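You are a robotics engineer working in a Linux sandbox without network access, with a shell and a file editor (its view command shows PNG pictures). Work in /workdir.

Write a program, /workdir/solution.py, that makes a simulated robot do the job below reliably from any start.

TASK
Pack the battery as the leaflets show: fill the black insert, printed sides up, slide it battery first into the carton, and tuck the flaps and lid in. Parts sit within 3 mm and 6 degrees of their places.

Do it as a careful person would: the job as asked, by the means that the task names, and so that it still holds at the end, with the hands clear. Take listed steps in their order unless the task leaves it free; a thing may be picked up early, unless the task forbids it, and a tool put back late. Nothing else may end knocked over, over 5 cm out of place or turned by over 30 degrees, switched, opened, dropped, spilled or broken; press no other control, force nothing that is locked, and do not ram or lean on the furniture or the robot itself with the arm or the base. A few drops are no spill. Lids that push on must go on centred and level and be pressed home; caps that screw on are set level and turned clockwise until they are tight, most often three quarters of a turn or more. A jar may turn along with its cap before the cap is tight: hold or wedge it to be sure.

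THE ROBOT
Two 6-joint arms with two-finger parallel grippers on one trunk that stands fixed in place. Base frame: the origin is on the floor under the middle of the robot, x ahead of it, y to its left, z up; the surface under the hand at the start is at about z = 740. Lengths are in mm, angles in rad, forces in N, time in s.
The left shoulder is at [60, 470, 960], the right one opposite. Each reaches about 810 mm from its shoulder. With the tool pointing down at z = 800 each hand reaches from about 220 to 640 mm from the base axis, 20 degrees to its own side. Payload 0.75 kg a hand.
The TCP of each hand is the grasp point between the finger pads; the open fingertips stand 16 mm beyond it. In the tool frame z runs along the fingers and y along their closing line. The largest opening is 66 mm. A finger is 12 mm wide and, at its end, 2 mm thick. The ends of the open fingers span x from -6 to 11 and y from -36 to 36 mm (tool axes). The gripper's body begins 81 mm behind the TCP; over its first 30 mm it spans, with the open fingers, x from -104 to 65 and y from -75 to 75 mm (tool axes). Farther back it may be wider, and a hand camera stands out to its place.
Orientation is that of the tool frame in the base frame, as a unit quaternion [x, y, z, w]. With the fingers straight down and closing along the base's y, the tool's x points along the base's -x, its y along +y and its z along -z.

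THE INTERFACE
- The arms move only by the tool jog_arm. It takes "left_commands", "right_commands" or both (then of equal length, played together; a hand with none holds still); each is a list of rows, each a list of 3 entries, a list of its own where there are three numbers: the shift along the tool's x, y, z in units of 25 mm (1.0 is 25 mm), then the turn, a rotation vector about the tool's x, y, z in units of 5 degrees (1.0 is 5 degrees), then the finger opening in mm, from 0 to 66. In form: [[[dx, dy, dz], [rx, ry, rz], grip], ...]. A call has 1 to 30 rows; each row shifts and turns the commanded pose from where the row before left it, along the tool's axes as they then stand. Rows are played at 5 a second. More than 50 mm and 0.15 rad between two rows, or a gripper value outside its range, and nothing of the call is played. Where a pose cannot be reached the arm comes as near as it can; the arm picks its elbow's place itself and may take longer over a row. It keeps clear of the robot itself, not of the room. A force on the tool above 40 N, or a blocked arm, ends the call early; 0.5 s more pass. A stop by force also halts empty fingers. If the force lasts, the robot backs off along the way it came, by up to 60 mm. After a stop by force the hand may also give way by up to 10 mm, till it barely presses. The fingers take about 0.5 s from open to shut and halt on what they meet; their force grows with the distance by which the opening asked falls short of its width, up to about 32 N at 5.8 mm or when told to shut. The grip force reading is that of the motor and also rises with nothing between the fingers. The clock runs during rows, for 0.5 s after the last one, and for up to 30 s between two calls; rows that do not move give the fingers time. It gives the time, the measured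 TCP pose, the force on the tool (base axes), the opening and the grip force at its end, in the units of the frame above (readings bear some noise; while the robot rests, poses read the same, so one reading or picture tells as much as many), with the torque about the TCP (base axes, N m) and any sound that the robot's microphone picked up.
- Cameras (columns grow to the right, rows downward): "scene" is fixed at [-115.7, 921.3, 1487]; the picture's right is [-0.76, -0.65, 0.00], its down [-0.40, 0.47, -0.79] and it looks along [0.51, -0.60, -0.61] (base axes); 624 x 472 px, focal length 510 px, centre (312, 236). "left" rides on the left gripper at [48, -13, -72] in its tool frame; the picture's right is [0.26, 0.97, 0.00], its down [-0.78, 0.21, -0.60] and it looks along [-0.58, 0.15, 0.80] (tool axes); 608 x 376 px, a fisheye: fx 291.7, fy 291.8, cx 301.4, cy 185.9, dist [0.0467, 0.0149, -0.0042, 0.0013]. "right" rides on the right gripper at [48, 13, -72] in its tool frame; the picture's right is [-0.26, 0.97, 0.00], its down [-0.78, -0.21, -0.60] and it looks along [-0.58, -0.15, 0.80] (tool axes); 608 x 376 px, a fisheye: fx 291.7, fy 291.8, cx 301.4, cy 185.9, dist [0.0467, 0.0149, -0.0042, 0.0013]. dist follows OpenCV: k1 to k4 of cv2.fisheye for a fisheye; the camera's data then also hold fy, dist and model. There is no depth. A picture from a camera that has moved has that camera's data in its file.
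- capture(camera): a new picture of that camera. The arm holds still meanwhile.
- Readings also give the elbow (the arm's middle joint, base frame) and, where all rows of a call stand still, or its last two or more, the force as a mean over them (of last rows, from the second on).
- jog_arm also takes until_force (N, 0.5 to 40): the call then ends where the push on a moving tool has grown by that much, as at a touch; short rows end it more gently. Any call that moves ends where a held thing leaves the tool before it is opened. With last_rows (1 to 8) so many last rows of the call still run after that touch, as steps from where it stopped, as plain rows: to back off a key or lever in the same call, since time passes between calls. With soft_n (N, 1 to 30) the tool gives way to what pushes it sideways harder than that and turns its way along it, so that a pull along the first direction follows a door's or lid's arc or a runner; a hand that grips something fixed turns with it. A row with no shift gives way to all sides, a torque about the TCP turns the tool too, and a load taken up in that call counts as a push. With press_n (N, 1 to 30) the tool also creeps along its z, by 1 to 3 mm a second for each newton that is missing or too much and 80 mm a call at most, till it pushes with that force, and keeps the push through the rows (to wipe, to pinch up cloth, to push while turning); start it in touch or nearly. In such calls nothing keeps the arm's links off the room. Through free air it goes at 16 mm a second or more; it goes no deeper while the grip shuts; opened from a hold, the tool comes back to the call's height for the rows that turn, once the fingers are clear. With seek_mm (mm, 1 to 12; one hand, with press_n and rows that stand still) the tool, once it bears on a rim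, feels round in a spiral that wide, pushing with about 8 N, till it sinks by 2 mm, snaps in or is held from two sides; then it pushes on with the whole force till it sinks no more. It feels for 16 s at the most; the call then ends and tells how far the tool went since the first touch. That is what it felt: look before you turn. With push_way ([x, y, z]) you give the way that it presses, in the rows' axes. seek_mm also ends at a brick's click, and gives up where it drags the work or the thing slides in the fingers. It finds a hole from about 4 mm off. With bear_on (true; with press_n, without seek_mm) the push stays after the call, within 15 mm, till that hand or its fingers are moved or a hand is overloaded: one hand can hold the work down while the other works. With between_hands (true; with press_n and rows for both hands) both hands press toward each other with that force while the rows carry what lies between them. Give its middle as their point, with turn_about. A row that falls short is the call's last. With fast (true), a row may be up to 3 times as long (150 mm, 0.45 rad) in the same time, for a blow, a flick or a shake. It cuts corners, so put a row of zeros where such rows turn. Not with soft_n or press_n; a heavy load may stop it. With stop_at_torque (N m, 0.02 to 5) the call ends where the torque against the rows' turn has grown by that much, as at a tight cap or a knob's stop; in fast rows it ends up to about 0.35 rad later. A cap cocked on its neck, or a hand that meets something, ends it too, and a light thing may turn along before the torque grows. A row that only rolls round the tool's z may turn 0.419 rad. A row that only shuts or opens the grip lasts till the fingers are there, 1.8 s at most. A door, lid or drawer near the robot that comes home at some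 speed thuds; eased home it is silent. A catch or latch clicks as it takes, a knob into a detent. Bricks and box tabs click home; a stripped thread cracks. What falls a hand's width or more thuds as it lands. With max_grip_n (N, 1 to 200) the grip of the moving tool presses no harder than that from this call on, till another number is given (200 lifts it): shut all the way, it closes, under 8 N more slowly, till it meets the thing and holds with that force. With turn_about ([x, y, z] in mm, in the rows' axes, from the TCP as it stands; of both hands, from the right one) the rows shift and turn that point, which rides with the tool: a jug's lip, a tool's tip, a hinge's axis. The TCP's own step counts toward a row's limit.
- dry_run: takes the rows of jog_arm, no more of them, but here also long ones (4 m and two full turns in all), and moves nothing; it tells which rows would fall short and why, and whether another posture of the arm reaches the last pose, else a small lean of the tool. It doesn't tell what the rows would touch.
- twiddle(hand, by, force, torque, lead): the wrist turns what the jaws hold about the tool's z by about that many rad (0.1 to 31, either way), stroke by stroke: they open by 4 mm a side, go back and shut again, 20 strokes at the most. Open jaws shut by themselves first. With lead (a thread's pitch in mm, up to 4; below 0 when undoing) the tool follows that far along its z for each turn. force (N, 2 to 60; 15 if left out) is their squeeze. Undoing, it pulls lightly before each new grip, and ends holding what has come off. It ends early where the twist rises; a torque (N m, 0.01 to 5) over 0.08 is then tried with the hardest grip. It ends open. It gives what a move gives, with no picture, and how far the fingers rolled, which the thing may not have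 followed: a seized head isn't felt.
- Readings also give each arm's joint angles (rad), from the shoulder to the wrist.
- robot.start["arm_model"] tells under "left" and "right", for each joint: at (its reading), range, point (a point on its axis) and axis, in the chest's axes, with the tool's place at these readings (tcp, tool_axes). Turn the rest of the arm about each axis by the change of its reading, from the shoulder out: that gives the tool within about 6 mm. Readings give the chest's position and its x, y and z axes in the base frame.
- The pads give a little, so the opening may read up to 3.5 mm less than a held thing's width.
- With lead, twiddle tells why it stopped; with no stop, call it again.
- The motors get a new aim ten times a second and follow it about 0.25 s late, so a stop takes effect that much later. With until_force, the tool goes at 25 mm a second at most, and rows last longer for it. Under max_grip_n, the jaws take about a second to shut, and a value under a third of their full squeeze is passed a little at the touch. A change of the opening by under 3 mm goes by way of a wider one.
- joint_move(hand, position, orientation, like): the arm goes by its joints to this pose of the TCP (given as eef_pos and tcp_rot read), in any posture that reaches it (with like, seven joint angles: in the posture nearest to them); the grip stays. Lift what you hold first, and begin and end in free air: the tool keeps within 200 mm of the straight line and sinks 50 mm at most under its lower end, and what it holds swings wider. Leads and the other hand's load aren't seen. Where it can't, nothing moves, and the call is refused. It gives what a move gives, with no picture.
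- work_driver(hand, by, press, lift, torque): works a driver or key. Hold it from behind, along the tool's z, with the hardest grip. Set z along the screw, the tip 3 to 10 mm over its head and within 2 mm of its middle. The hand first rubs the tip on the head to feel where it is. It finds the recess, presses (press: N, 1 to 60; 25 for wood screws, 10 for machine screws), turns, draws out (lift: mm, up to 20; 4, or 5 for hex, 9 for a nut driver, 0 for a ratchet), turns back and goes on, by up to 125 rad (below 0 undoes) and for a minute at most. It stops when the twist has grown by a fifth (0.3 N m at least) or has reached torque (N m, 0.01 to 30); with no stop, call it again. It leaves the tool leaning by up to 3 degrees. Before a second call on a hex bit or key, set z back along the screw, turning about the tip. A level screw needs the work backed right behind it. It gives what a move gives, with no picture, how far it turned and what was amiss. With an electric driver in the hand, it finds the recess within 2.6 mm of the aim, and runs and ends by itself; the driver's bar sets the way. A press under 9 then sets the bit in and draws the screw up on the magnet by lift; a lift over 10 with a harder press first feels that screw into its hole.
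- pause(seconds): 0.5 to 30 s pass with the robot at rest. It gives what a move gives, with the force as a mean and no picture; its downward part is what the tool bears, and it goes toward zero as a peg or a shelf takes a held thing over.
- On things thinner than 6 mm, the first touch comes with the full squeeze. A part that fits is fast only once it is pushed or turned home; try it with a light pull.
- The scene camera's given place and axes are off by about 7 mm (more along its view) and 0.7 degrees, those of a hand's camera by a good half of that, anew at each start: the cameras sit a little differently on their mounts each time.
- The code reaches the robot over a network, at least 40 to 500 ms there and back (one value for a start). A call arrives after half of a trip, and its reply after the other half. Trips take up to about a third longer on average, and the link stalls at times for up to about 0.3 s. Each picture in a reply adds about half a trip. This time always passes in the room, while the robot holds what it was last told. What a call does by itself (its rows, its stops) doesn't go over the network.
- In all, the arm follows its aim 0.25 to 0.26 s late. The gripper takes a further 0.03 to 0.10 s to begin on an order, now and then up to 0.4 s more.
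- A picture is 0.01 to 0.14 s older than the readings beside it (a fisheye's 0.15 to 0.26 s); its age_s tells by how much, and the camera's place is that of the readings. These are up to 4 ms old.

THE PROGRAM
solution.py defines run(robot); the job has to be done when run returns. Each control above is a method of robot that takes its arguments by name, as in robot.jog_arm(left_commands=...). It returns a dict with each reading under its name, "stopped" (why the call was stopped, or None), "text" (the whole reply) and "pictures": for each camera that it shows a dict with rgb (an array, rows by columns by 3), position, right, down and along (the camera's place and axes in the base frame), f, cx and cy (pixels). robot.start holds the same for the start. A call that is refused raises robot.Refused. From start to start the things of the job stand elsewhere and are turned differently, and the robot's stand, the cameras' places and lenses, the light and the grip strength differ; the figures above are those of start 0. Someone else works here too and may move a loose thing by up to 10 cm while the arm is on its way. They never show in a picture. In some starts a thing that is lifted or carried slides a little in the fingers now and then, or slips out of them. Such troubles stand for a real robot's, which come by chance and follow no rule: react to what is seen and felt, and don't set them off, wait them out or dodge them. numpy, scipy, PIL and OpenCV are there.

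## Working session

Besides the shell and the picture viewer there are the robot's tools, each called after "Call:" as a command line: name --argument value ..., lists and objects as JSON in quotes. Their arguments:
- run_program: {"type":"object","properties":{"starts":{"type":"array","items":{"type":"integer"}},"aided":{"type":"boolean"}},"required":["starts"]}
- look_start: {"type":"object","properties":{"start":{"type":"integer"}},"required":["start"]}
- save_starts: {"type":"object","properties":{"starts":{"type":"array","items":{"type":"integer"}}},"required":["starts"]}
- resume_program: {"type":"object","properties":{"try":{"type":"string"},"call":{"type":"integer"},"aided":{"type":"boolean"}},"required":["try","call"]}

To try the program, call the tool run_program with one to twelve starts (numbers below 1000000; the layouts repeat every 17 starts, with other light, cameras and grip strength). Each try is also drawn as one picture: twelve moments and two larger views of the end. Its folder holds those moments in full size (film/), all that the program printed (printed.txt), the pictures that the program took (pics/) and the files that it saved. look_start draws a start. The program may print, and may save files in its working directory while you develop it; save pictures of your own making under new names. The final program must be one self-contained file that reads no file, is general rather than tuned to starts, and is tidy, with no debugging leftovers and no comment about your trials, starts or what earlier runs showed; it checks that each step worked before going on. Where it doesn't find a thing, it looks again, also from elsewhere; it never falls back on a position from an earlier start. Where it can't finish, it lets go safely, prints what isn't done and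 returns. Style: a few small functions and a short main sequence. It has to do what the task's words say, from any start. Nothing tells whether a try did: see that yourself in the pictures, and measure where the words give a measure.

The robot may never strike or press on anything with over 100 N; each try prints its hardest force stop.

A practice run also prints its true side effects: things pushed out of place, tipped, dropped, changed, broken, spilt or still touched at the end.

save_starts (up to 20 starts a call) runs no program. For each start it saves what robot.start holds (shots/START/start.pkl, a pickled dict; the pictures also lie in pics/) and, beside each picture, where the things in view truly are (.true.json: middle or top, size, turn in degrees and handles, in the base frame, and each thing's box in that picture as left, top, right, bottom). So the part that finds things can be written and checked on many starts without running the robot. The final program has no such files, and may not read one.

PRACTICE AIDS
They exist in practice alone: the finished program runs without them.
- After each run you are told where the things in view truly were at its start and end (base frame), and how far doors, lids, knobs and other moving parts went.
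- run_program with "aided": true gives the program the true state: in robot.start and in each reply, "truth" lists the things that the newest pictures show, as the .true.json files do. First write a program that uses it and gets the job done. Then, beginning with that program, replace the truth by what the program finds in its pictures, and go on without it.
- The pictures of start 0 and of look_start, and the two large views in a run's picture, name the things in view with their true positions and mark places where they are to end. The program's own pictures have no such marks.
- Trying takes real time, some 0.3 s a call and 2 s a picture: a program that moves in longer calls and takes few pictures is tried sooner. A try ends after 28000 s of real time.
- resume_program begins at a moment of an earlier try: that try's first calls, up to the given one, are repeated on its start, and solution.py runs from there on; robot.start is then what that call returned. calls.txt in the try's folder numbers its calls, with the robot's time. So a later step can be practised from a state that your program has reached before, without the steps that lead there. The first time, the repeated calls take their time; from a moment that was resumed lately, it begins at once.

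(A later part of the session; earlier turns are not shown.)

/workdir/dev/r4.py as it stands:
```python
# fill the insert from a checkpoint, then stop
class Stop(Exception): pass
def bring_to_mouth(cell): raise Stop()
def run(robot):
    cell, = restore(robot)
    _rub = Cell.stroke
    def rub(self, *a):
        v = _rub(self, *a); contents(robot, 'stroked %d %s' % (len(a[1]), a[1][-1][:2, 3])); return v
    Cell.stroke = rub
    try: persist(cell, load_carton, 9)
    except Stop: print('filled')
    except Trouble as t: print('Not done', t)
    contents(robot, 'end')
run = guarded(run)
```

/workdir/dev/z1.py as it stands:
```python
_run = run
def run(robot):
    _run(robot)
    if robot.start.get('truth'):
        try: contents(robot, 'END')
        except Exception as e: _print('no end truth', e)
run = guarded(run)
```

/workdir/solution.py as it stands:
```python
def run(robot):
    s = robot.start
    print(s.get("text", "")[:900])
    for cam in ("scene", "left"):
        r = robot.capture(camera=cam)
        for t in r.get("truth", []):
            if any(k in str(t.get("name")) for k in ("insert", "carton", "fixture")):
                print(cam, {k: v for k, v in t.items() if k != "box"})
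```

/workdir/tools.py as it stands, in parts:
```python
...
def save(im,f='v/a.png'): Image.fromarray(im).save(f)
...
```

Call:
resume_program --try "097_start86" --call 228 --aided true

```text
start 86: the program ran to its end; ended at 466 s after 2 calls; force stops 0; side effects: rp insert is still touched; picture: runs/102_start86/film.png
truly, at the start (base frame, mm): pocket insert middle [335.0, 31.0, 747.0], turned -99.0 degrees; replacement battery middle [479.0, 58.0, 762.0], turned -88.0 degrees; warranty booklet middle [487.0, -132.0, 761.0], turned -88.0 degrees; adhesive strip pack middle [453.0, -43.0, 761.0], turned -88.0 degrees; adhesive strip pack middle [513.0, -41.0, 761.0], turned -88.0 degrees; open battery carton middle [370.0, 340.0, 780.0], turned 180.0 degrees; tuck tongue middle [370.0, 216.0, 768.0], turned to 80.0 degrees (shut -20.0, open 90.0); carton lid middle [370.0, 231.0, 769.0], turned to 100.0 degrees (shut 0.0, open 175.0); dust flap middle [426.0, 232.0, 781.0], turned to 105.0 degrees (shut 0.0, open 150.0); white cell nest middle [525.0, -438.0, 746.0], turned -90.0 degrees; leaflet middle [675.0, -81.0, 873.0], turned -88.0 degrees; parts rest middle [483.0, -32.0, 750.0], turned -88.0 degrees; blue cell nest middle [525.0, -523.0, 746.0], turned -90.0 degrees; slim sample battery middle [675.0, -447.0, 762.0], turned 0.0 degrees; short sample battery middle [675.0, -525.0, 762.0], turned 0.0 degrees; yellow cell nest middle [525.0, -608.0, 746.0], turned -90.0 degrees
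truly, at the end (base frame, mm): pocket insert middle [370.0, 320.0, 778.0], turned -90.0 degrees; warranty booklet middle [371.0, 270.0, 780.0], turned -90.0 degrees; open battery carton middle [370.0, 340.0, 780.0], turned 180.0 degrees; tuck tongue middle [370.0, 217.0, 768.0], turned to 80.0 degrees (shut -20.0, open 90.0); carton lid middle [370.0, 231.0, 769.0], turned to 100.3 degrees (shut 0.0, open 175.0); dust flap middle [426.0, 233.0, 781.0], turned to 105.0 degrees (shut 0.0, open 150.0); dust flap middle [314.0, 233.0, 781.0], turned to 105.0 degrees (shut 0.0, open 150.0); parts rest middle [483.0, -32.0, 750.0], turned -88.0 degrees; white cell nest middle [525.0, -438.0, 746.0], turned -90.0 degrees; blue cell nest middle [525.0, -523.0, 746.0], turned -90.0 degrees; yellow cell nest middle [525.0, -608.0, 746.0], turned -90.0 degrees; leaflet middle [736.0, 385.0, 873.0], turned -91.0 degrees; slim sample battery middle [675.0, -447.0, 762.0], turned 0.0 degrees; leaflet middle [675.0, -81.0, 873.0], turned -88.0 degrees; short sample battery middle [675.0, -525.0, 762.0], turned 0.0 degrees; cell rest middle [675.0, -525.0, 750.0], turned -90.0 degrees
truly, parts that move: tuck tongue turns from -20 (shut) to 90 (open) degrees: 80 at the start, 80 to 80 on the way, 80 at the end; carton lid turns from 0 (shut) to 175 (open) degrees: 100 at the start, 100 to 100.3 on the way, 100.3 at the end; dust flap turns from 0 (shut) to 150 (open) degrees: 105 at the start, 105 to 105 on the way, 105 at the end; dust flap turns from 0 (shut) to 150 (open) degrees: 105 at the start, 105 to 105 on the way, 105 at the end; dust flap turns from 0 (shut) to 150 (open) degrees: 105 at the start, 105 to 105 on the way, 105 at the end; dust flap turns from 0 (shut)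 to 150 (open) degrees: 105 at the start, 105 to 105 on the way, 105 at the end; dust flap turns from 0 (shut) to 150 (open) degrees: 105 at the start, 105 to 105 on the way, 105 at the end
time: 465.3
left_eef_pos: [365.1, 216.7, 794.3]
left_tcp_rot: [0.661, 0.694, 0.174, -0.227]
left_wrist_force: [3.8, -5.3, 0.6]
left_wrist_torque: [0.06, 0.17, -0.02]
left_gripper_width: 0.0
left_grasp_force: 25.5
left_joint angles: [0.843, 0.737, 0.0, 1.484, -0.305, 1.435, -0.557]
left_elbow: [226.8, 290.8, 1142.7]
right_eef_pos: [335.5, -431.2, 1001.7]
right_tcp_rot: [-0.027, 1.0, -0.007, 0.015]
right_wrist_force: [0.2, 0.2, 0.7]
right_wrist_torque: [-0.01, 0.0, -0.02]
right_gripper_width: 65.9
right_grasp_force: 0.1
right_joint angles: [0.152, -0.262, 0.0, 2.047, -0.017, 1.33, 0.103]
right_elbow: [38.2, -474.6, 1265.4]
left joints allow a turn about the tool's z of: [2.443, -3.491]
chest position: [-0.0, 0.2, 959.9]
chest axes: [[1.0, 0.0, 0.0], [0.0, 1.0, 0.0], [0.0, 0.0, 1.0]]
scene {'name': 'pocket insert', 'centre': [370.0, 320.0, 778.0], 'size': [187.0, 100.0, 14.0], 'yaw': -90.0, 'tilt': 0, 'foot_top_z': [772.0, 785.0]}
scene {'name': 'open battery carton', 'centre': [370.0, 340.0, 780.0], 'size': [109.0, 198.0, 20.0], 'yaw': 180.0, 'tilt': 0, 'foot_top_z': [770.0, 790.0]}
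left {'name': 'pocket insert', 'centre': [370.0, 320.0, 778.0], 'size': [187.0, 100.0, 14.0], 'yaw': -90.0, 'tilt': 0, 'foot_top_z': [772.0, 785.0]}
left {'name': 'open battery carton', 'centre': [370.0, 340.0, 780.0], 'size': [109.0, 198.0, 20.0], 'yaw': 180.0, 'tilt': 0, 'foot_top_z': [770.0, 790.0]}
left {'name': 'carton lid', 'centre': [370.0, 231.0, 769.0], 'handles': [[370.0, 224.0, 768.0]], 'moves': 'turns', 'axis': [1.0, 0.0, 0.0], 'pivot': [370.0, 240.0, 771.0], 'now': 100.3, 'shut_open': [0.0, 175.0]}
```

Call:
resume_program --try "097_start86" --call 229 --aided true

```text
start 86: the program ran to its end; ended at 470 s after 2 calls; force stops 0; side effects: rp insert is still touched; picture: runs/103_start86/film.png
truly, at the start (base frame, mm): pocket insert middle [335.0, 31.0, 747.0], turned -99.0 degrees; replacement battery middle [479.0, 58.0, 762.0], turned -88.0 degrees; warranty booklet middle [487.0, -132.0, 761.0], turned -88.0 degrees; adhesive strip pack middle [453.0, -43.0, 761.0], turned -88.0 degrees; adhesive strip pack middle [513.0, -41.0, 761.0], turned -88.0 degrees; open battery carton middle [370.0, 340.0, 780.0], turned 180.0 degrees; tuck tongue middle [370.0, 216.0, 768.0], turned to 80.0 degrees (shut -20.0, open 90.0); carton lid middle [370.0, 231.0, 769.0], turned to 100.0 degrees (shut 0.0, open 175.0); dust flap middle [426.0, 232.0, 781.0], turned to 105.0 degrees (shut 0.0, open 150.0); white cell nest middle [525.0, -438.0, 746.0], turned -90.0 degrees; leaflet middle [675.0, -81.0, 873.0], turned -88.0 degrees; parts rest middle [483.0, -32.0, 750.0], turned -88.0 degrees; blue cell nest middle [525.0, -523.0, 746.0], turned -90.0 degrees; slim sample battery middle [675.0, -447.0, 762.0], turned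 0.0 degrees; short sample battery middle [675.0, -525.0, 762.0], turned 0.0 degrees; yellow cell nest middle [525.0, -608.0, 746.0], turned -90.0 degrees
truly, at the end (base frame, mm): pocket insert middle [370.0, 321.0, 778.0], turned -90.0 degrees; warranty booklet middle [370.0, 270.0, 780.0], turned -90.0 degrees; open battery carton middle [370.0, 340.0, 780.0], turned 180.0 degrees; tuck tongue middle [370.0, 217.0, 768.0], turned to 80.1 degrees (shut -20.0, open 90.0); carton lid middle [370.0, 231.0, 769.0], turned to 100.3 degrees (shut 0.0, open 175.0); dust flap middle [314.0, 233.0, 781.0], turned to 105.0 degrees (shut 0.0, open 150.0); dust flap middle [426.0, 233.0, 781.0], turned to 105.0 degrees (shut 0.0, open 150.0); parts rest middle [483.0, -32.0, 750.0], turned -88.0 degrees; white cell nest middle [525.0, -438.0, 746.0], turned -90.0 degrees; blue cell nest middle [525.0, -523.0, 746.0], turned -90.0 degrees; yellow cell nest middle [525.0, -608.0, 746.0], turned -90.0 degrees; leaflet middle [736.0, 385.0, 873.0], turned -91.0 degrees; slim sample battery middle [675.0, -447.0, 762.0], turned 0.0 degrees; short sample battery middle [675.0, -525.0, 762.0], turned 0.0 degrees; leaflet middle [675.0, -81.0, 873.0], turned -88.0 degrees; cell rest middle [675.0, -525.0, 750.0], turned -90.0 degrees
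truly, parts that move: tuck tongue turns from -20 (shut) to 90 (open) degrees: 80 at the start, 80 to 80.1 on the way, 80.1 at the end; carton lid turns from 0 (shut) to 175 (open) degrees: 100 at the start, 100 to 100.3 on the way, 100.3 at the end; dust flap turns from 0 (shut) to 150 (open) degrees: 105 at the start, 105 to 105 on the way, 105 at the end; dust flap turns from 0 (shut) to 150 (open) degrees: 105 at the start, 105 to 105 on the way, 105 at the end; dust flap turns from 0 (shut) to 150 (open) degrees: 105 at the start, 105 to 105 on the way, 105 at the end; dust flap turns from 0 (shut) to 150 (open) degrees: 105 at the start, 105 to 105 on the way, 105 at the end; dust flap turns from 0 (shut) to 150 (open) degrees: 105 at the start, 105 to 105 on the way, 105 at the end; dust flap turns from 0 (shut) to 150 (open) degrees: 105 at the start, 105 to 105 on the way, 105 at the end
time: 468.7
left_eef_pos: [360.0, 223.8, 798.2]
left_tcp_rot: [0.671, 0.689, 0.176, -0.212]
left_wrist_force: [2.2, -11.9, 5.7]
left_wrist_torque: [0.09, 0.02, -0.06]
left_gripper_width: 0.0
left_grasp_force: 25.5
left_joint angles: [0.846, 0.682, 0.0, 1.564, -0.319, 1.377, -0.559]
left_elbow: [219.8, 297.8, 1155.7]
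right_eef_pos: [335.5, -431.2, 1001.7]
right_tcp_rot: [-0.027, 1.0, -0.007, 0.015]
right_wrist_force: [0.2, 0.2, 0.7]
right_wrist_torque: [-0.01, 0.0, -0.02]
right_gripper_width: 65.9
right_grasp_force: 0.1
right_joint angles: [0.152, -0.262, 0.0, 2.047, -0.017, 1.33, 0.103]
right_elbow: [38.2, -474.6, 1265.4]
left joints allow a turn about the tool's z of: [2.443, -3.491]
chest position: [-0.1, -0.0, 959.9]
chest axes: [[1.0, 0.0, 0.0001], [0.0, 1.0, 0.0002], [-0.0001, -0.0002, 1.0]]
scene {'name': 'pocket insert', 'centre': [370.0, 321.0, 778.0], 'size': [187.0, 100.0, 14.0], 'yaw': -90.0, 'tilt': 0, 'foot_top_z': [772.0, 785.0]}
scene {'name': 'open battery carton', 'centre': [370.0, 340.0, 780.0], 'size': [109.0, 198.0, 20.0], 'yaw': 180.0, 'tilt': 0, 'foot_top_z': [770.0, 790.0]}
scene {'name': 'carton lid', 'centre': [370.0, 231.0, 769.0], 'handles': [[370.0, 224.0, 768.0]], 'moves': 'turns', 'axis': [1.0, 0.0, 0.0], 'pivot': [370.0, 240.0, 771.0], 'now': 100.3, 'shut_open': [0.0, 175.0]}
left {'name': 'pocket insert', 'centre': [370.0, 321.0, 778.0], 'size': [187.0, 100.0, 14.0], 'yaw': -90.0, 'tilt': 0, 'foot_top_z': [772.0, 785.0]}
left {'name': 'open battery carton', 'centre': [370.0, 340.0, 780.0], 'size': [109.0, 198.0, 20.0], 'yaw': 180.0, 'tilt': 0, 'foot_top_z': [770.0, 790.0]}
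left {'name': 'carton lid', 'centre': [370.0, 231.0, 769.0], 'handles': [[370.0, 224.0, 768.0]], 'moves': 'turns', 'axis': [1.0, 0.0, 0.0], 'pivot': [370.0, 240.0, 771.0], 'now': 100.3, 'shut_open': [0.0, 175.0]}
```

Call:
resume_program --try "097_start86" --call 230 --aided true

```text
start 86: the program ran to its end; ended at 474 s after 2 calls; force stops 0; side effects: rp insert is still touched; picture: runs/104_start86/film.png
truly, at the start (base frame, mm): pocket insert middle [335.0, 31.0, 747.0], turned -99.0 degrees; replacement battery middle [479.0, 58.0, 762.0], turned -88.0 degrees; warranty booklet middle [487.0, -132.0, 761.0], turned -88.0 degrees; adhesive strip pack middle [453.0, -43.0, 761.0], turned -88.0 degrees; adhesive strip pack middle [513.0, -41.0, 761.0], turned -88.0 degrees; open battery carton middle [370.0, 340.0, 780.0], turned 180.0 degrees; tuck tongue middle [370.0, 216.0, 768.0], turned to 80.0 degrees (shut -20.0, open 90.0); carton lid middle [370.0, 231.0, 769.0], turned to 100.0 degrees (shut 0.0, open 175.0); dust flap middle [426.0, 232.0, 781.0], turned to 105.0 degrees (shut 0.0, open 150.0); white cell nest middle [525.0, -438.0, 746.0], turned -90.0 degrees; leaflet middle [675.0, -81.0, 873.0], turned -88.0 degrees; parts rest middle [483.0, -32.0, 750.0], turned -88.0 degrees; blue cell nest middle [525.0, -523.0, 746.0], turned -90.0 degrees; slim sample battery middle [675.0, -447.0, 762.0], turned 0.0 degrees; short sample battery middle [675.0, -525.0, 762.0], turned 0.0 degrees; yellow cell nest middle [525.0, -608.0, 746.0], turned -90.0 degrees
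truly, at the end (base frame, mm): pocket insert middle [371.0, 339.0, 785.0], turned -90.0 degrees; warranty booklet middle [372.0, 288.0, 782.0], turned -90.0 degrees; open battery carton middle [371.0, 358.0, 789.0], turned -180.0 degrees; tuck tongue middle [371.0, 236.0, 766.0], turned to 80.1 degrees (shut -20.0, open 90.0); carton lid middle [371.0, 251.0, 768.0], turned to 100.3 degrees (shut 0.0, open 175.0); dust flap middle [315.0, 251.0, 780.0], turned to 105.0 degrees (shut 0.0, open 150.0); dust flap middle [427.0, 251.0, 780.0], turned to 105.0 degrees (shut 0.0, open 150.0); parts rest middle [483.0, -32.0, 750.0], turned -88.0 degrees; white cell nest middle [525.0, -438.0, 746.0], turned -90.0 degrees; blue cell nest middle [525.0, -523.0, 746.0], turned -90.0 degrees; yellow cell nest middle [525.0, -608.0, 746.0], turned -90.0 degrees; leaflet middle [736.0, 385.0, 873.0], turned -91.0 degrees; slim sample battery middle [675.0, -447.0, 762.0], turned 0.0 degrees; short sample battery middle [675.0, -525.0, 762.0], turned 0.0 degrees; leaflet middle [675.0, -81.0, 873.0], turned -88.0 degrees; cell rest middle [675.0, -525.0, 750.0], turned -90.0 degrees
truly, parts that move: tuck tongue turns from -20 (shut) to 90 (open) degrees: 80 at the start, 80 to 80.1 on the way, 80.1 at the end; carton lid turns from 0 (shut) to 175 (open) degrees: 100 at the start, 100 to 100.3 on the way, 100.3 at the end; dust flap turns from 0 (shut) to 150 (open) degrees: 105 at the start, 105 to 105 on the way, 105 at the end; dust flap turns from 0 (shut) to 150 (open) degrees: 105 at the start, 105 to 105 on the way, 105 at the end; dust flap turns from 0 (shut) to 150 (open) degrees: 105 at the start, 105 to 105 on the way, 105 at the end; dust flap turns from 0 (shut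) to 150 (open) degrees: 105 at the start, 105 to 105 on the way, 105 at the end; dust flap turns from 0 (shut) to 150 (open) degrees: 105 at the start, 105 to 105 on the way, 105 at the end; dust flap turns from 0 (shut) to 150 (open) degrees: 105 at the start, 105 to 105 on the way, 105 at the end
time: 472.5
left_eef_pos: [363.8, 238.1, 794.5]
left_tcp_rot: [0.66, 0.692, 0.18, -0.228]
left_wrist_force: [-2.9, 2.0, 1.8]
left_wrist_torque: [-0.06, -0.13, -0.11]
left_gripper_width: 0.0
left_grasp_force: 25.5
left_joint angles: [0.819, 0.693, 0.0, 1.573, -0.33, 1.388, -0.559]
left_elbow: [225.8, 299.8, 1153.7]
right_eef_pos: [335.5, -431.2, 1001.7]
right_tcp_rot: [-0.027, 1.0, -0.007, 0.015]
right_wrist_force: [0.2, 0.2, 0.7]
right_wrist_torque: [-0.01, 0.0, -0.02]
right_gripper_width: 65.9
right_grasp_force: 0.1
right_joint angles: [0.152, -0.262, 0.0, 2.047, -0.017, 1.33, 0.103]
right_elbow: [38.2, -474.6, 1265.4]
left joints allow a turn about the tool's z of: [2.443, -3.491]
chest position: [-0.0, 0.2, 959.9]
chest axes: [[1.0, 0.0, 0.0], [0.0, 1.0, 0.0], [0.0, 0.0, 1.0]]
scene {'name': 'pocket insert', 'centre': [371.0, 339.0, 785.0], 'size': [187.0, 100.0, 14.0], 'yaw': -90.0, 'tilt': 5, 'foot_top_z': [770.0, 800.0]}
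scene {'name': 'open battery carton', 'centre': [371.0, 358.0, 789.0], 'size': [109.0, 198.0, 20.0], 'yaw': -180.0, 'tilt': 5, 'foot_top_z': [769.0, 808.0]}
left {'name': 'pocket insert', 'centre': [371.0, 339.0, 785.0], 'size': [187.0, 100.0, 14.0], 'yaw': -90.0, 'tilt': 5, 'foot_top_z': [770.0, 800.0]}
left {'name': 'open battery carton', 'centre': [371.0, 358.0, 789.0], 'size': [109.0, 198.0, 20.0], 'yaw': -180.0, 'tilt': 5, 'foot_top_z': [769.0, 808.0]}
left {'name': 'carton lid', 'centre': [371.0, 251.0, 768.0], 'handles': [[371.0, 243.0, 766.0]], 'moves': 'turns', 'axis': [1.0, 0.01, 0.0], 'pivot': [371.0, 259.0, 771.0], 'now': 100.3, 'shut_open': [0.0, 175.0]}
```

```bash
cd /workdir && ls runs/103_start86/pics runs/103_start86/film; python3 - <<'E'
from PIL import Image, ImageDraw
import glob
im=Image.new('RGB',(608*2,376*2))
for i,r in enumerate(['101','102','103','104']):
    f=sorted(glob.glob('runs/%s_start86/pics/*_left.png'%r))[-1]
    p=Image.open(f).convert('RGB')
    ImageDraw.Draw(p).text((5,5),f,fill='yellow')
    im.paste(p,(i%2*608,i//2*376))
im.save('v/a.png')
E
cat src/c_shapes.py
```

```text
runs/103_start86/film:
00_454s.png
01_454s.png
02_454s.png
03_469s.png
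04_469s.png
05_469s.png
06_469s.png
07_469s.png
08_469s.png
09_470s.png
10_470s.png
11_470s.png

runs/103_start86/pics:
273_scene.json
273_scene.png
274_left.json
274_left.png
# ---------------------------------------------------------------- what the things look like

RED, GREEN, BLUE, MAT_HUE = np.eye(4)               # the layers of a picture in which edges are sought
GREENER, YELLOWER, BRIGHTER = (GREEN - RED / 2 - BLUE / 2) / 45, (RED - BLUE) / 50, (RED + GREEN + BLUE) / 150
MAT, PLATE, WHITE, BLACK = (60, 135, 75), (185, 188, 188), (225, 225, 225), (35, 35, 38)


def edge(a, b, contrast, facing=(0, 0, 1), gap=3):
    """Points along an edge. To its right, the colour grows along `contrast`; it shows toward `facing`."""
    a, b = np.array(a, float), np.array(b, float)
    count = max(2, int(norm(b - a) / gap))
    return np.array([np.r_[a + share * (b - a), (b - a) / norm(b - a), contrast, facing]
                     for share in (np.arange(count) + .5) / count])


def frame(box, z, contrast, side=0, lean=1, corner=1, gap=3):
    """The four edges of a level rectangle; they show from outside (side 1), inside (-1) or above (0)."""
    x0, x1, y0, y1 = box
    corners = np.array([[x0, y0, z], [x1, y0, z], [x1, y1, z], [x0, y1, z]], float)
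    edges = []
    for a, b in zip(corners, np.roll(corners, -1, 0)):
        along = (b - a) / norm(b - a)
        facing = side * np.cross(along, [0, 0, 1]) + [0, 0, lean]
        edges.append(edge(a + corner * along, b - corner * along, contrast, facing, gap))
    return np.vstack(edges)


def outline(box, height, contrast, corner=1, gap=3):
    """A block's silhouette: its far upper and its near lower edges."""
    return np.vstack([frame(box, height, contrast, -1, 0, corner, gap), frame(box, 0, contrast, 1, 0, corner, gap)])


def within(points, box):
    return ((points[..., :2] > box[::2]) & (points[..., :2] < box[1::2])).all(-1)


def around(x, y, length, width):
    return x - length / 2, x + length / 2, y - width / 2, y + width / 2


class Shape:
    """A kind of thing: its size, outline and marks, a rough drawing to search for, and where its top is higher or lower."""

    def __init__(self, name, size, border, marks, drawing, relief=(), dark=False):
        self.name, self.size, self.drawing = name, np.array(size), drawing
        self.marks, self.edges = np.vstack(marks or border), np.vstack(border + marks)
        self.on_black = self.marks if dark else self.edges
        self.corners = np.array(list(itertools.product((-.5, .5), (-.5, .5), (0, 1)))) * size
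        self.relief = [(around(0, 0, *size[:2]), size[2]), *relief]

    def top(self, points, margin=.8):
        """The height of the top at points, or near them if it is higher there."""
        heights = np.full(len(points), -99.)
        for box, height in self.relief:
            heights[within(points, box + np.array([-1, 1, -1, 1]) * (margin if height >= self.size[2] else -margin))] = height
        return heights


BOOKLET_POCKET, BATTERY_POCKET, SLOT = (20.6, 79.4, -37.7, 37.7), (-84.4, 4, -20.1, 20.1), (-53.6, -26.8, -40.8, 40.8)
RIMS = np.vstack([frame(box, 14, 3 * BRIGHTER, -1, -.2) for box in (BOOKLET_POCKET, BATTERY_POCKET, SLOT)])
BODY = -93.5, 93.5, -50, 50
INSERT = Shape("insert", (187, 100, 14), [frame(BODY, 14, MAT_HUE, corner=8)],
               [RIMS[~within(RIMS, BATTERY_POCKET) & ~within(RIMS, SLOT)]],
               [((-118, 118, -74, 74), MAT), ((-96, 96, -53, 53), (60, 60, 62))],
               [(BOOKLET_POCKET, 7.2), (around(50, 17.5, 51, 29), 4.2), (around(50, -17.5, 51, 29), 4.2), (BATTERY_POCKET, 7.1), (SLOT, 3)])
REST = Shape("parts rest", (290, 110, 6), [frame((-145, 145, -55, 55), 6, -BRIGHTER, corner=3, gap=6)], [],
             [((-175, 175, -85, 85), MAT), ((-145, 145, -55, 55), PLATE)],
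             [(around(*block), 20.5) for block in ((10, 30, 34, 14), (10, -30, 34, 14), (100, 0, 36, 50), (-90, 0, 60, 21))])
BARS = [(-21.3, 10.7, -9.9, -2.6), (-21.3, 10.7, 2.6, 9.9)]
STRIP = Shape("strip pack", (48, 26, 2), [outline((-23.8, 23.8, -12.9, 12.9), 2, GREENER, gap=2)],
              [edge((12.7, -12, 2), (12.7, 12, 2), BRIGHTER / 2, gap=2)] + [frame(bar, 2, -BRIGHTER / 2, gap=2) for bar in BARS],
              [((-24, 24, -13, 13), (90, 50, 160)), ((12.7, 24, -13, 13), (225, 165, 205))] + [(bar, WHITE) for bar in BARS])
TITLE = (-19.1, 18.6, 22.8, 31.3)
BOOKLET = Shape("booklet", (56, 72, 3), [frame((-28, 28, -36, 36), 3, -2 * BRIGHTER, gap=2)], [frame(TITLE, 3, BRIGHTER, gap=2)],
                [((-40, 40, -48, 48), (130, 150, 135)), ((-28, 28, -36, 36), WHITE), (TITLE, (100, 100, 100)),
                 ((-23.5, 20, -28, 19), (190, 190, 190))])
RATING = -38.4, -.2, 6.3, 14.4
CELL, BOARD = outline((-42.5, 45, -18.2, 18.2), 4.6, MAT_HUE, gap=2), outline((0, 42.5, -17.8, 17.8), 3.4, MAT_HUE, gap=2)
BATTERY = Shape("battery", (86, 37, 4.6), [CELL[CELL[:, 0] < 27], BOARD[BOARD[:, 0] > 29]],
                [frame((-38.3, -19.4, 6.3, 14.5), 4.6, -BRIGHTER, gap=1.5), frame((-16.5, -.1, 6.3, 13.8), 4.6, -BRIGHTER, gap=1.5),
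                 edge((-38, -15, 4.6), (-17, -15, 4.6), -2 * BRIGHTER, gap=2), edge((4, -15.2, 4.6), (19, -15.2, 4.6), -2 * BRIGHTER, gap=2),
                 frame((30, 34, -14.7, -7.7), 4.3, -BRIGHTER / 2 - YELLOWER / 2, corner=.5, gap=.7)],
                [((-43, 43, -18.5, 18.5), BLACK), (RATING, (130, 150, 170)), ((30, 43, -15, -7.5), (150, 110, 60)),
                 ((-38, -10, -1.5, 3.5), (80, 85, 90)), ((-38, 17, -10, -3), (55, 55, 60)), ((4, 19, -15, -11.5), (110, 120, 130)),
                 ((-38, -17, -15, -12), (80, 80, 85))], [((29, 45, -20, 20), 3.4)], dark=True)
BARCODE, BAND, TOP = (0, 48, 72, 92.2), (-54.5, 54.5, -99, -85.2), frame((-54.5, 54.5, -99, 99), 20, GREEN / 100, -1, -.22, 3)
CARTON = Shape("carton", (109, 198, 20), [TOP[TOP[:, 1] > -83]],
               [frame(BARCODE, 20, -BRIGHTER / 3, gap=1.5), frame(BAND, 20, -.35 * YELLOWER, corner=3)],
               [((-85, 85, -125, 150), MAT), ((-58, 58, -105, 99), (65, 68, 75)), ((-52, 52, 99, 128), WHITE),
                (BAND, (200, 130, 45)), (BARCODE, (170, 170, 170))])


def finger_edges(width):
    """The edges of the fingers that stand out against the table, in the hand's frame."""
    edges = []
    for side in (1, -1):
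        tip, heel, back, knuckle, root = (np.array(
            [[-4.8, 0, -.5], [4.8, 0, .3], [-4.8, 1.54, -.75], [-14.2, 21.6, 46], [24.8, 5.45, 56]])
            + [0, width / 2, 0]) * [1, side, 1]
        for a, b, first, last in ((tip, heel, .1, .9), (back, knuckle, .6, .03), (heel, root, .03, .8)):
            edges.append(edge(a + first * (b - a), a + last * (b - a), side * GREEN / 50, gap=1.6))
    return np.vstack(edges)


def finger_hulls(width):
    points = np.array([[-5, 0, -1], [5, 0, 0], [-5, 1.6, -1], [-14.2, 21.6, 46], [24.8, 5.4, 56], [-14, 5, 46],
                       [-16, 45, 41], [-21, 45, 56], [-21, 5, 56], [28, 6, 86], [3, 45, 86]]) + [0, width / 2, 0]
    return [part * [1, side, 1] for side in (1, -1) for part in (points[:6], points[3:])]
```

View /workdir/v/a.png

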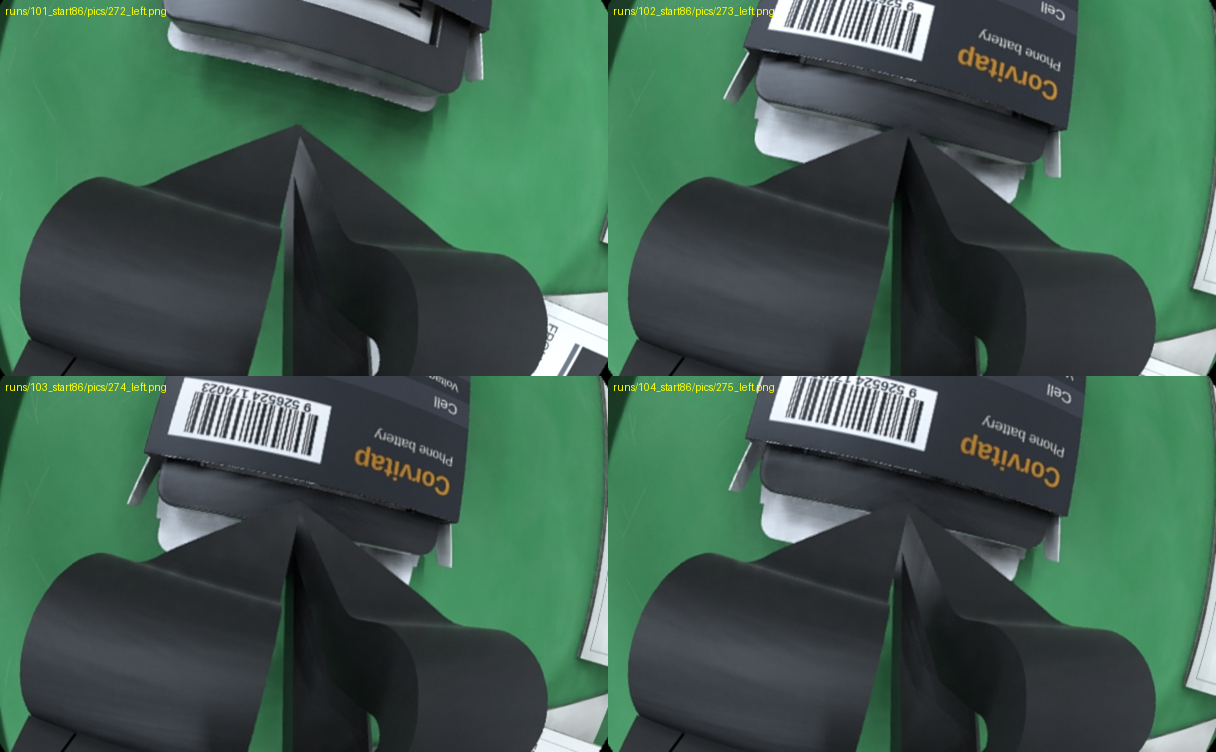

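```bash
cd /workdir && cat notes.py; cat z1.py | head -80; ls runs | awk -F_ '{print $1}' | uniq -c | tail -50 | awk '$1>3' | tr '\n' ';'; cat multi.py; cat r4.py | head -60
```

```text
import sys,pickle
a,b=(int(sys.argv[2]),int(sys.argv[3])) if len(sys.argv)>3 else (0,1e9)
for t,r in pickle.load(open('runs/%s/log.pkl'%sys.argv[1],'rb')):
    if t=='note' and a<=r['call']<=b: print('#%d'%r['call'],' '.join(r['text'].split()))
      8 062;     10 063;      8 070;      4 071;      7 077;      6 078;      6 079;     10 080;      8 084;      8 086;     10 087;     10 097;# multi.py main.py run:checkpoint ... -> solution.py that picks the checkpoint by the robot's time
import sys,glob,pickle
s=''.join(open(f).read() for f in sorted(glob.glob('src/*.py')))+open('dev/dbg.py').read();R={}
for a in sys.argv[2:]:
    run,name=a.split(':');run=run.replace('_','_start')
    c=[r for t,r in pickle.load(open('runs/%s/log.pkl'%run,'rb')) if t=='check' and r['name']==name][-1]
    t={int(l.split()[0]):float(l.split()[1]) for l in open('runs/%s/calls.txt'%run) if l[0].isdigit()}[c['call']]
    R[t]=(c['call'],c['blob']);print(run,c['call'],t)
s+='RESUMES = %r\n_restore = restore\ndef restore(robot):\n    global RESUME\n    RESUME = RESUMES[min(RESUMES, key=lambda t: abs(t - robot.start["time"]))]\n    return _restore(robot)\n'%R
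s+=open('dev/'+sys.argv[1]).read()
open('solution.py','w').write(s.rstrip()+'\n');compile(s,'solution.py','exec')cat: z1.py: No such file or directory
cat: r4.py: No such file or directory
```

```bash
cd /workdir && cat dev/dbg.py; echo ------; cat dev/z1.py; echo -----; cat dev/r4.py; ls dev; ls runs/*/log.pkl | wc -l; python3 notes.py 088_start69 150 400 | head -60 | cut -c1-200
```

```text
# ================= development hooks
import pickle as _pickle, time as _time
np.set_printoptions(precision=2, suppress=True, linewidth=200)
LOG = []
def log(tag, **k): LOG.append((tag, k))
def dump(): _pickle.dump(LOG, open('log.pkl', 'wb'))
_follow = Arm.follow
def _f(self, path, *a, **k):
    q0 = self.q; trim = self.trim.copy()
    try: _follow(self, path, *a, **k)
    finally: log('follow', side=self.side, q0=q0, path=np.array(path)[-3:], n=len(path), aim=self.aim, q=self.q, trim=trim, free=(a[0] if a else k.get('free', True)), load=self.load is not None, call=CALLS[0])
Arm.follow = _f
CALLS = [0]; TRUTH = {}; LAST = {}
class Spy:
    def __init__(s, robot):
        s.r = robot; s.start = robot.start; s.Refused = robot.Refused; s.take(robot.start)
    def take(s, r):
        seen = {}
        for t in r.get('truth') or []: seen.setdefault(t['name'], []).append(t)
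        TRUTH.update(seen); LAST['r'] = r
    def __getattr__(s, name):
        def call(**k):
            CALLS[0] += 1
            r = getattr(s.r, name)(**k); s.take(r)
            if name != 'capture':
                extra = [l for l in r['text'].split('\n') if 'reach' in l or not any(l.startswith(w) for w in ('time', 'left', 'right', 'chest', 'stop'))]
                if extra or r['stopped']: note(name, (r['stopped'] or '')[:75], extra)
                log('call', name=name, call=CALLS[0], text=r['text'])
            return r
        return call
def snap(arm, tag=''):
    r = arm.robot.capture(camera=arm.side)
    log('pic', what=tag, side=arm.side, picture=r['pictures'][arm.side], q=arm.q, width=arm.width, truth=r.get('truth'), call=CALLS[0], offsets=arm.offsets)


import base64 as _b64, zlib as _zl, io as _io
RESUME = None
class _P(_pickle.Pickler):
    def persistent_id(s, o):
        if isinstance(o, Spy): return 'robot'
        if isinstance(o, Shape): return 'S' + o.name
        for n in ('LEVEL', 'ASTRAY', 'TIPPED'):
            if o is globals()[n]: return 'C' + n
        if isinstance(o, type) and o.__name__ in ('Cell', 'Arm', 'Thing', 'Belief', 'Job'): return 'C' + o.__name__
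def checkpoint(tag, *state):
    f = _io.BytesIO(); _P(f).dump(state); log('check', name=tag, call=CALLS[0], blob=_b64.b64encode(_zl.compress(f.getvalue())).decode()); print('checkpoint', tag, CALLS[0])
def restore(robot):
    class U(_pickle.Unpickler):
        def persistent_load(s, i):
            return robot if i == 'robot' else globals()[i[1:]] if i[0] == 'C' else [v for v in globals().values() if isinstance(v, Shape) and v.name == i[1:]][0]
    CALLS[0] = RESUME[0]
    return U(_io.BytesIO(_zl.decompress(_b64.b64decode(RESUME[1])))).load()
def guarded(f):
    def run(robot):
        try: f(Spy(robot))
        finally: dump()
    return run
_look = Cell.look
def _l(self, arm, *a, **k):
    v = _look(self, arm, *a, **k)
    log('pic', what=TAG[0], side=arm.side, picture=v.lens, q=arm.q, width=arm.width, truth=LAST['r'].get('truth'), call=CALLS[0], offsets=arm.offsets, camera=arm.camera, hand=arm.pose)
    return v
Cell.look = _l; TAG = ['']
def angles():
    T = LAST['r'].get('truth') or []
    f = lambda n: ' '.join('%.0f' % t['now'] for t in sorted([t for t in T if t['name'] == n], key=lambda t: t['pivot'][0]))
    return 'flaps %s lid %s tongue %s' % (f('dust flap'), f('carton lid'), f('tuck tongue'))

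NAMES = {'insert': 'pocket insert', 'parts rest': 'parts rest', 'strip pack': 'adhesive strip pack', 'booklet': 'warranty booklet', 'battery': 'replacement battery', 'carton': 'open battery carton'}
NOTES = []
def note(*a):
    s = ' '.join(str(v) for v in a); log('note', text=s, call=CALLS[0])
    if VERBOSE: print('#%d' % CALLS[0], s)
VERBOSE = False
def eul(T): return np.r_[T[:3, 3], Rotation.from_matrix(T[:3, :3]).as_euler('xyz', degrees=True)]
_align = View.align
def _a(self, T, edges, *a):
    r = _align(self, T, edges, *a); LAST['T'] = T @ motion(r[1])
    *_, way, shows = self.feel_edges(LAST['T'], edges, 2); LAST['fit'] = (r[1], r[0], (shows & (abs(way) < 1.3)).sum(), shows.sum()); return r
View.align = _a
_track = Cell.track
def _t(self, view, thing, *a, **k):
    ok = _track(self, view, thing, *a, **k); f = LAST['fit']
    if f[3] > 20: note('track', view.arm.side[0], thing.shape.name, ok, '%.2f %d/%d' % f[1:], f[0])
    log('fit', call=CALLS[0], shape=thing.shape.name, T=LAST['T'], ok=ok)
    return ok
Cell.track = _t
_hold = Cell.check_hold
def _h(self, arm, *a):
    try: return _hold(self, arm, *a)
    finally:
        f = LAST['fit']; log('fit', call=CALLS[0], shape=arm.load.shape.name, T=LAST['T'], ok=True)
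        note('hold', arm.load.shape.name, 'w %.1f' % arm.width, '%.2f %d/%d' % f[1:], f[0], 'hand', eul(inv(arm.hold)))
Cell.check_hold = _h
_grasp = Cell.grasp
def _gr(self, thing, *a):
    TAG[0] = thing.shape.name[:3]; arm = _grasp(self, thing, *a)
    note('GRASP', arm.side, thing.shape.name, 'level' if thing.doubt is LEVEL else 'astray', eul(thing.pose), 'grip', eul(thing.grips_tried[-1]), 'got', eul(inv(arm.hold))[:3]); return arm
Cell.grasp = _gr
_adopt = Cell.adopt
def _ad(self, view, thing, place):
    was = thing.doubt; r = _adopt(self, view, thing, place)
    if thing.lost or was is ASTRAY: note('ADOPT', thing.shape.name, r, eul(place), '->', eul(thing.pose), 'level' if thing.doubt is LEVEL else 'astray')
    return r
Cell.adopt = _ad
_letgo = Cell.let_go
def _lg(self):
    _letgo(self); N['trouble'] = N.get('trouble', 0) + 1; checkpoint_quiet('trouble%d' % N['trouble'], self)
Cell.let_go = _lg; N = {}
_fill = fill
def fill(cell, part): checkpoint_quiet('fill%d' % cell.parts.index(part), cell); _fill(cell, part)
_start = bring_to_mouth
def bring_to_mouth(cell): checkpoint_quiet('start_insert', cell); return _start(cell)
_tail = take_tail
def take_tail(cell): checkpoint_quiet('take_tail', cell); return _tail(cell)
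_settle = Arm.settle
def _s(self, target, *a, **k):
    n = CALLS[0]; _settle(self, target, *a, **k); note('settle', CALLS[0] - n, (self.pose - target)[:3, 3], between(target, self.pose)[3:])
Arm.settle = _s
_fingers = Arm.fingers
def _g(self, *a, **k):
    p = self.pose; _fingers(self, *a, **k); note('fingers', a, 'w %.1f' % self.width, (self.pose - p)[:3, 3], 'F', LAST['r'].get(self.side + '_grasp_force'))
Arm.fingers = _g
_persist = persist
def persist(cell, step, tries):
    TAG[0] = step.__name__[:5]; checkpoint_quiet(step.__name__, cell)
    return _persist(cell, step, tries)
def checkpoint_quiet(tag, *state):
    f = _io.BytesIO(); _P(f).dump(state); log('check', name=tag, call=CALLS[0], blob=_b64.b64encode(_zl.compress(f.getvalue())).decode())
_misfit = lies_in_pocket
def lies_in_pocket(cell, view, part):
    r = _misfit(cell, view, part); note('misfit', part.shape.name, r, LAST['fit'][0], '%.2f %d/%d' % LAST['fit'][1:]); log('fit', call=CALLS[0], shape=part.shape.name, T=LAST['T'], ok=r); return r
_band = white_band
def white_band(cell):
    r = _band(cell); note('band', r); return r
_slide = slide_in
def slide_in(cell, arm, depth):
    n = CALLS[0]; r = _slide(cell, arm, depth); note('slide', depth, CALLS[0] - n, eul(inv(entry(cell.carton, depth, 2.4)) @ arm.pose @ arm.hold)); return r
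_print = print
def print(*a): _print('#%d' % CALLS[0], ' '.join(map(str, a)).replace('the arm was stopped: stopped in ', '').replace('; the commanded pose is now the measured one', '')); note('PRINT', *a)
def truth(robot, tag=''):
    T = robot.capture(camera='scene')['truth'] + robot.capture(camera='left')['truth']
    d = {t['name']: t for t in T}
    _print(tag, *['%s %s y%s t%s z%s' % (n.split()[-1], d[n]['centre'], d[n]['yaw'], d[n]['tilt'], d[n]['foot_top_z']) for n in ('pocket insert', 'open battery carton') if n in d])
def contents(robot, tag=''):
    T = robot.capture(camera='scene')['truth'] + robot.capture(camera='left')['truth']
    T = list({(t['name'], tuple(t['centre'])): t for t in T if t['name'] in ('pocket insert', 'adhesive strip pack', 'warranty booklet', 'replacement battery')}.values())
    i = [t for t in T if t['name'] == 'pocket insert'][0]; P = inv(pose(*i['centre'][:2], i['centre'][2] - 7, yaw=i['yaw']))
    _print(tag, 'insert', i['centre'], i['yaw'], i['tilt'], *['| %s %s y%d t%d' % (t['name'].split()[1][:4], apply(P, t['centre']).round(), t['yaw'] - i['yaw'], t['tilt']) for t in T if t is not i])
------
_run = run
def run(robot):
    _run(robot)
    if robot.start.get('truth'):
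        try: contents(robot, 'END')
        except Exception as e: _print('no end truth', e)
run = guarded(run)
-----
# fill the insert from a checkpoint, then stop
class Stop(Exception): pass
def bring_to_mouth(cell): raise Stop()
def run(robot):
    cell, = restore(robot)
    _rub = Cell.stroke
    def rub(self, *a):
        v = _rub(self, *a); contents(robot, 'stroked %d %s' % (len(a[1]), a[1][-1][:2, 3])); return v
    Cell.stroke = rub
    try: persist(cell, load_carton, 9)
    except Stop: print('filled')
    except Trouble as t: print('Not done', t)
    contents(robot, 'end')
run = guarded(run)
base0.py
base1.py
dbg.py
e1.py
e2.py
e3.py
e4.py
edge0.py
kin.py
l0.py
l1.py
l2.py
p1.py
p2.py
p3.py
p4.py
p5.py
r1.py
r2.py
r3.py
r4.py
v1.py
x1.py
x2.py
x3.py
x4.py
x5.py
x6.py
x7.py
y1.py
y2.py
y3.py
y4.py
y5.py
y6.py
y7.py
z1.py
z2.py
204
#160 settle 10 [-0.08 0.28 1.51] [ 0.19 -0.18 -0.11]
#161 fingers (41.2,) w 41.1 [ 0.32 -0.3 0.04] F 0.1
#163 fingers (66,) w 66.1 [-0.31 0.3 -0.04] F 0.1
#164 track l insert True 1.00 124/124 [ 0.62 0.4 0.6 0.13 -0.08 -0.05]
#164 misfit battery True [-0.52 -0.19 1.16 1.98 -0.5 -0.09] 0.86 83/95
#167 track l carton True 0.97 167/170 [ 0.79 0.29 -1.78 0.39 -0.05 0.34]
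#169 track l carton True 0.99 154/155 [ 0.53 -0.71 0.22 -0.02 0.08 -0.11]
#171 track l insert True 1.00 204/204 [ 0.17 0.87 0.44 0.07 0.09 -0.06]
#173 track l insert True 1.00 172/174 [ 1.04 -0.5 0.72 -0.07 -0.06 -0.05]
#174 fingers (26,) w 26.2 [ 0.26 0.37 -0.87] F 0.1
#187 settle 12 [ 0.14 -0.12 0.68] [-0.08 -0.11 -0.05]
#190 fingers (10.600000000000001, 200) w 16.1 [ 0.11 -0.17 1.06] F 30.9
#190 GRASP left insert level [332.93 32.74 739.88 0.06 -0.01 -99.17] grip [12.3 0. 9.62 0. 5. 90. ] got [12.27 0.68 11.02]
#192 hold insert w 16.1 1.00 110/110 [ 0.18 -0.12 0.07 -0.38 0.09 -0.06] hand [12.08 0.74 10.97 -0.25 4.42 90.03]
#195 hold insert w 16.1 1.00 111/111 [-0.06 -0. 0.03 0.11 -0.03 0.03] hand [12.15 0.75 10.93 -0.22 4.54 90. ]
#195 track l carton True 1.00 100/100 [ 1.51 -0.09 -0.12 -0.16 -0.09 0.62]
#197 hold insert w 16.1 1.00 110/110 [-0.05 -0.04 -0.06 -0.08 -0.11 0.04] hand [12.22 0.77 10.97 -0.12 4.45 89.96]
#197 track l carton True 1.00 130/130 [ 0.51 -0.77 0.4 -0.05 -0.07 0.25]
#199 hold insert w 16.1 0.96 91/93 [ 0.01 -0.01 -0.02 -0.02 -0.01 0.01] hand [12.21 0.77 10.99 -0.11 4.43 89.96]
#199 track l carton True 0.97 130/132 [ 0.36 0.48 -0.18 -0.08 -0.09 0.07]
#200 settle 0 [-0.11 -0.15 -0.46] [-0.02 -0.08 -0.17]
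#201 slide 11 1 [-0.08 -0.22 -1.02 0.02 0.15 -0.05]
#202 slide 45 1 [ 0.26 -0.11 -0.86 -0.01 0.14 0.18]
#203 slide 97 1 [ 3.13 1.82 0.96 0.34 -0.36 -0.14]
#205 fingers (21.1,) w 20.8 [-0.42 -0.79 0.68] F 0.0
#207 fingers (66,) w 65.9 [-0.39 0.24 0.28] F 0.1
#209 track l insert True 0.98 110/112 [-0.91 -0.04 -0.34 -0.13 0.95 -0.52]
#211 track l insert True 1.00 109/109 [ 1.1 0.66 -0.36 -0.03 -0.27 0.07]
#213 track l insert True 1.00 102/102 [ 0.16 -0.05 -0.49 -0.01 -0.39 0.12]
#214 fingers (24,) w 24.6 [ 1.37 -0.73 -0.15] F 0.0
#217 settle 2 [ 0.04 -0.04 0.26] [ 0.22 0.19 -0.05]
#219 fingers (8.1, 200) w 13.4 [ 0.08 -0.56 -0.01] F 31.3
#219 GRASP left insert astray [369.33 244.27 771.14 -0.05 0.6 -90.79] grip [86.5 0. 9.62 0. 5. 90. ] got [86.48 0.56 9.79]
#221 hold insert w 13.4 1.00 61/61 [ 0.25 -0.33 -1. -0.58 0.01 0.08] hand [86.23 0.67 10.81 -0.12 4.35 89.86]
#221 track l carton True 0.96 48/50 [ 0.02 -2.34 0.32 0.01 0.03 -0.7 ]
#222 slide 160 1 [ 1.48 0.56 -0.86 0.01 -0.23 0.18]
#224 fingers (18.4,) w 18.5 [0. 0. 0.] F 0.0
#226 fingers (66,) w 66.1 [-0.49 1.19 0.03] F 0.0
#233 track l carton True 0.93 124/131 [-0.97 -0.48 -0.79 0.06 0.14 -0.27]
#235 jog_arm ['heard: thud']
#238 track l carton True 0.89 146/157 [-0.37 -1.27 0.08 0.25 0.14 0.21]
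#240 jog_arm ['heard: thud']
#243 track l carton True 1.00 120/120 [ 0.54 0.31 -0.09 0.05 -0.03 0.15]
#245 track l carton True 0.95 192/196 [ 0.37 0.38 -0.51 0.21 -0.14 0.42]
#247 jog_arm ['heard: thud']
#249 jog_arm ['heard: thud, thud']
#252 track l carton True 1.00 118/118 [-0.47 -0.68 0.3 0.07 0.11 -0.48]
#252 band (np.float64(-5.5), np.float64(0.0))
#253 PRINT The battery is packed.
```

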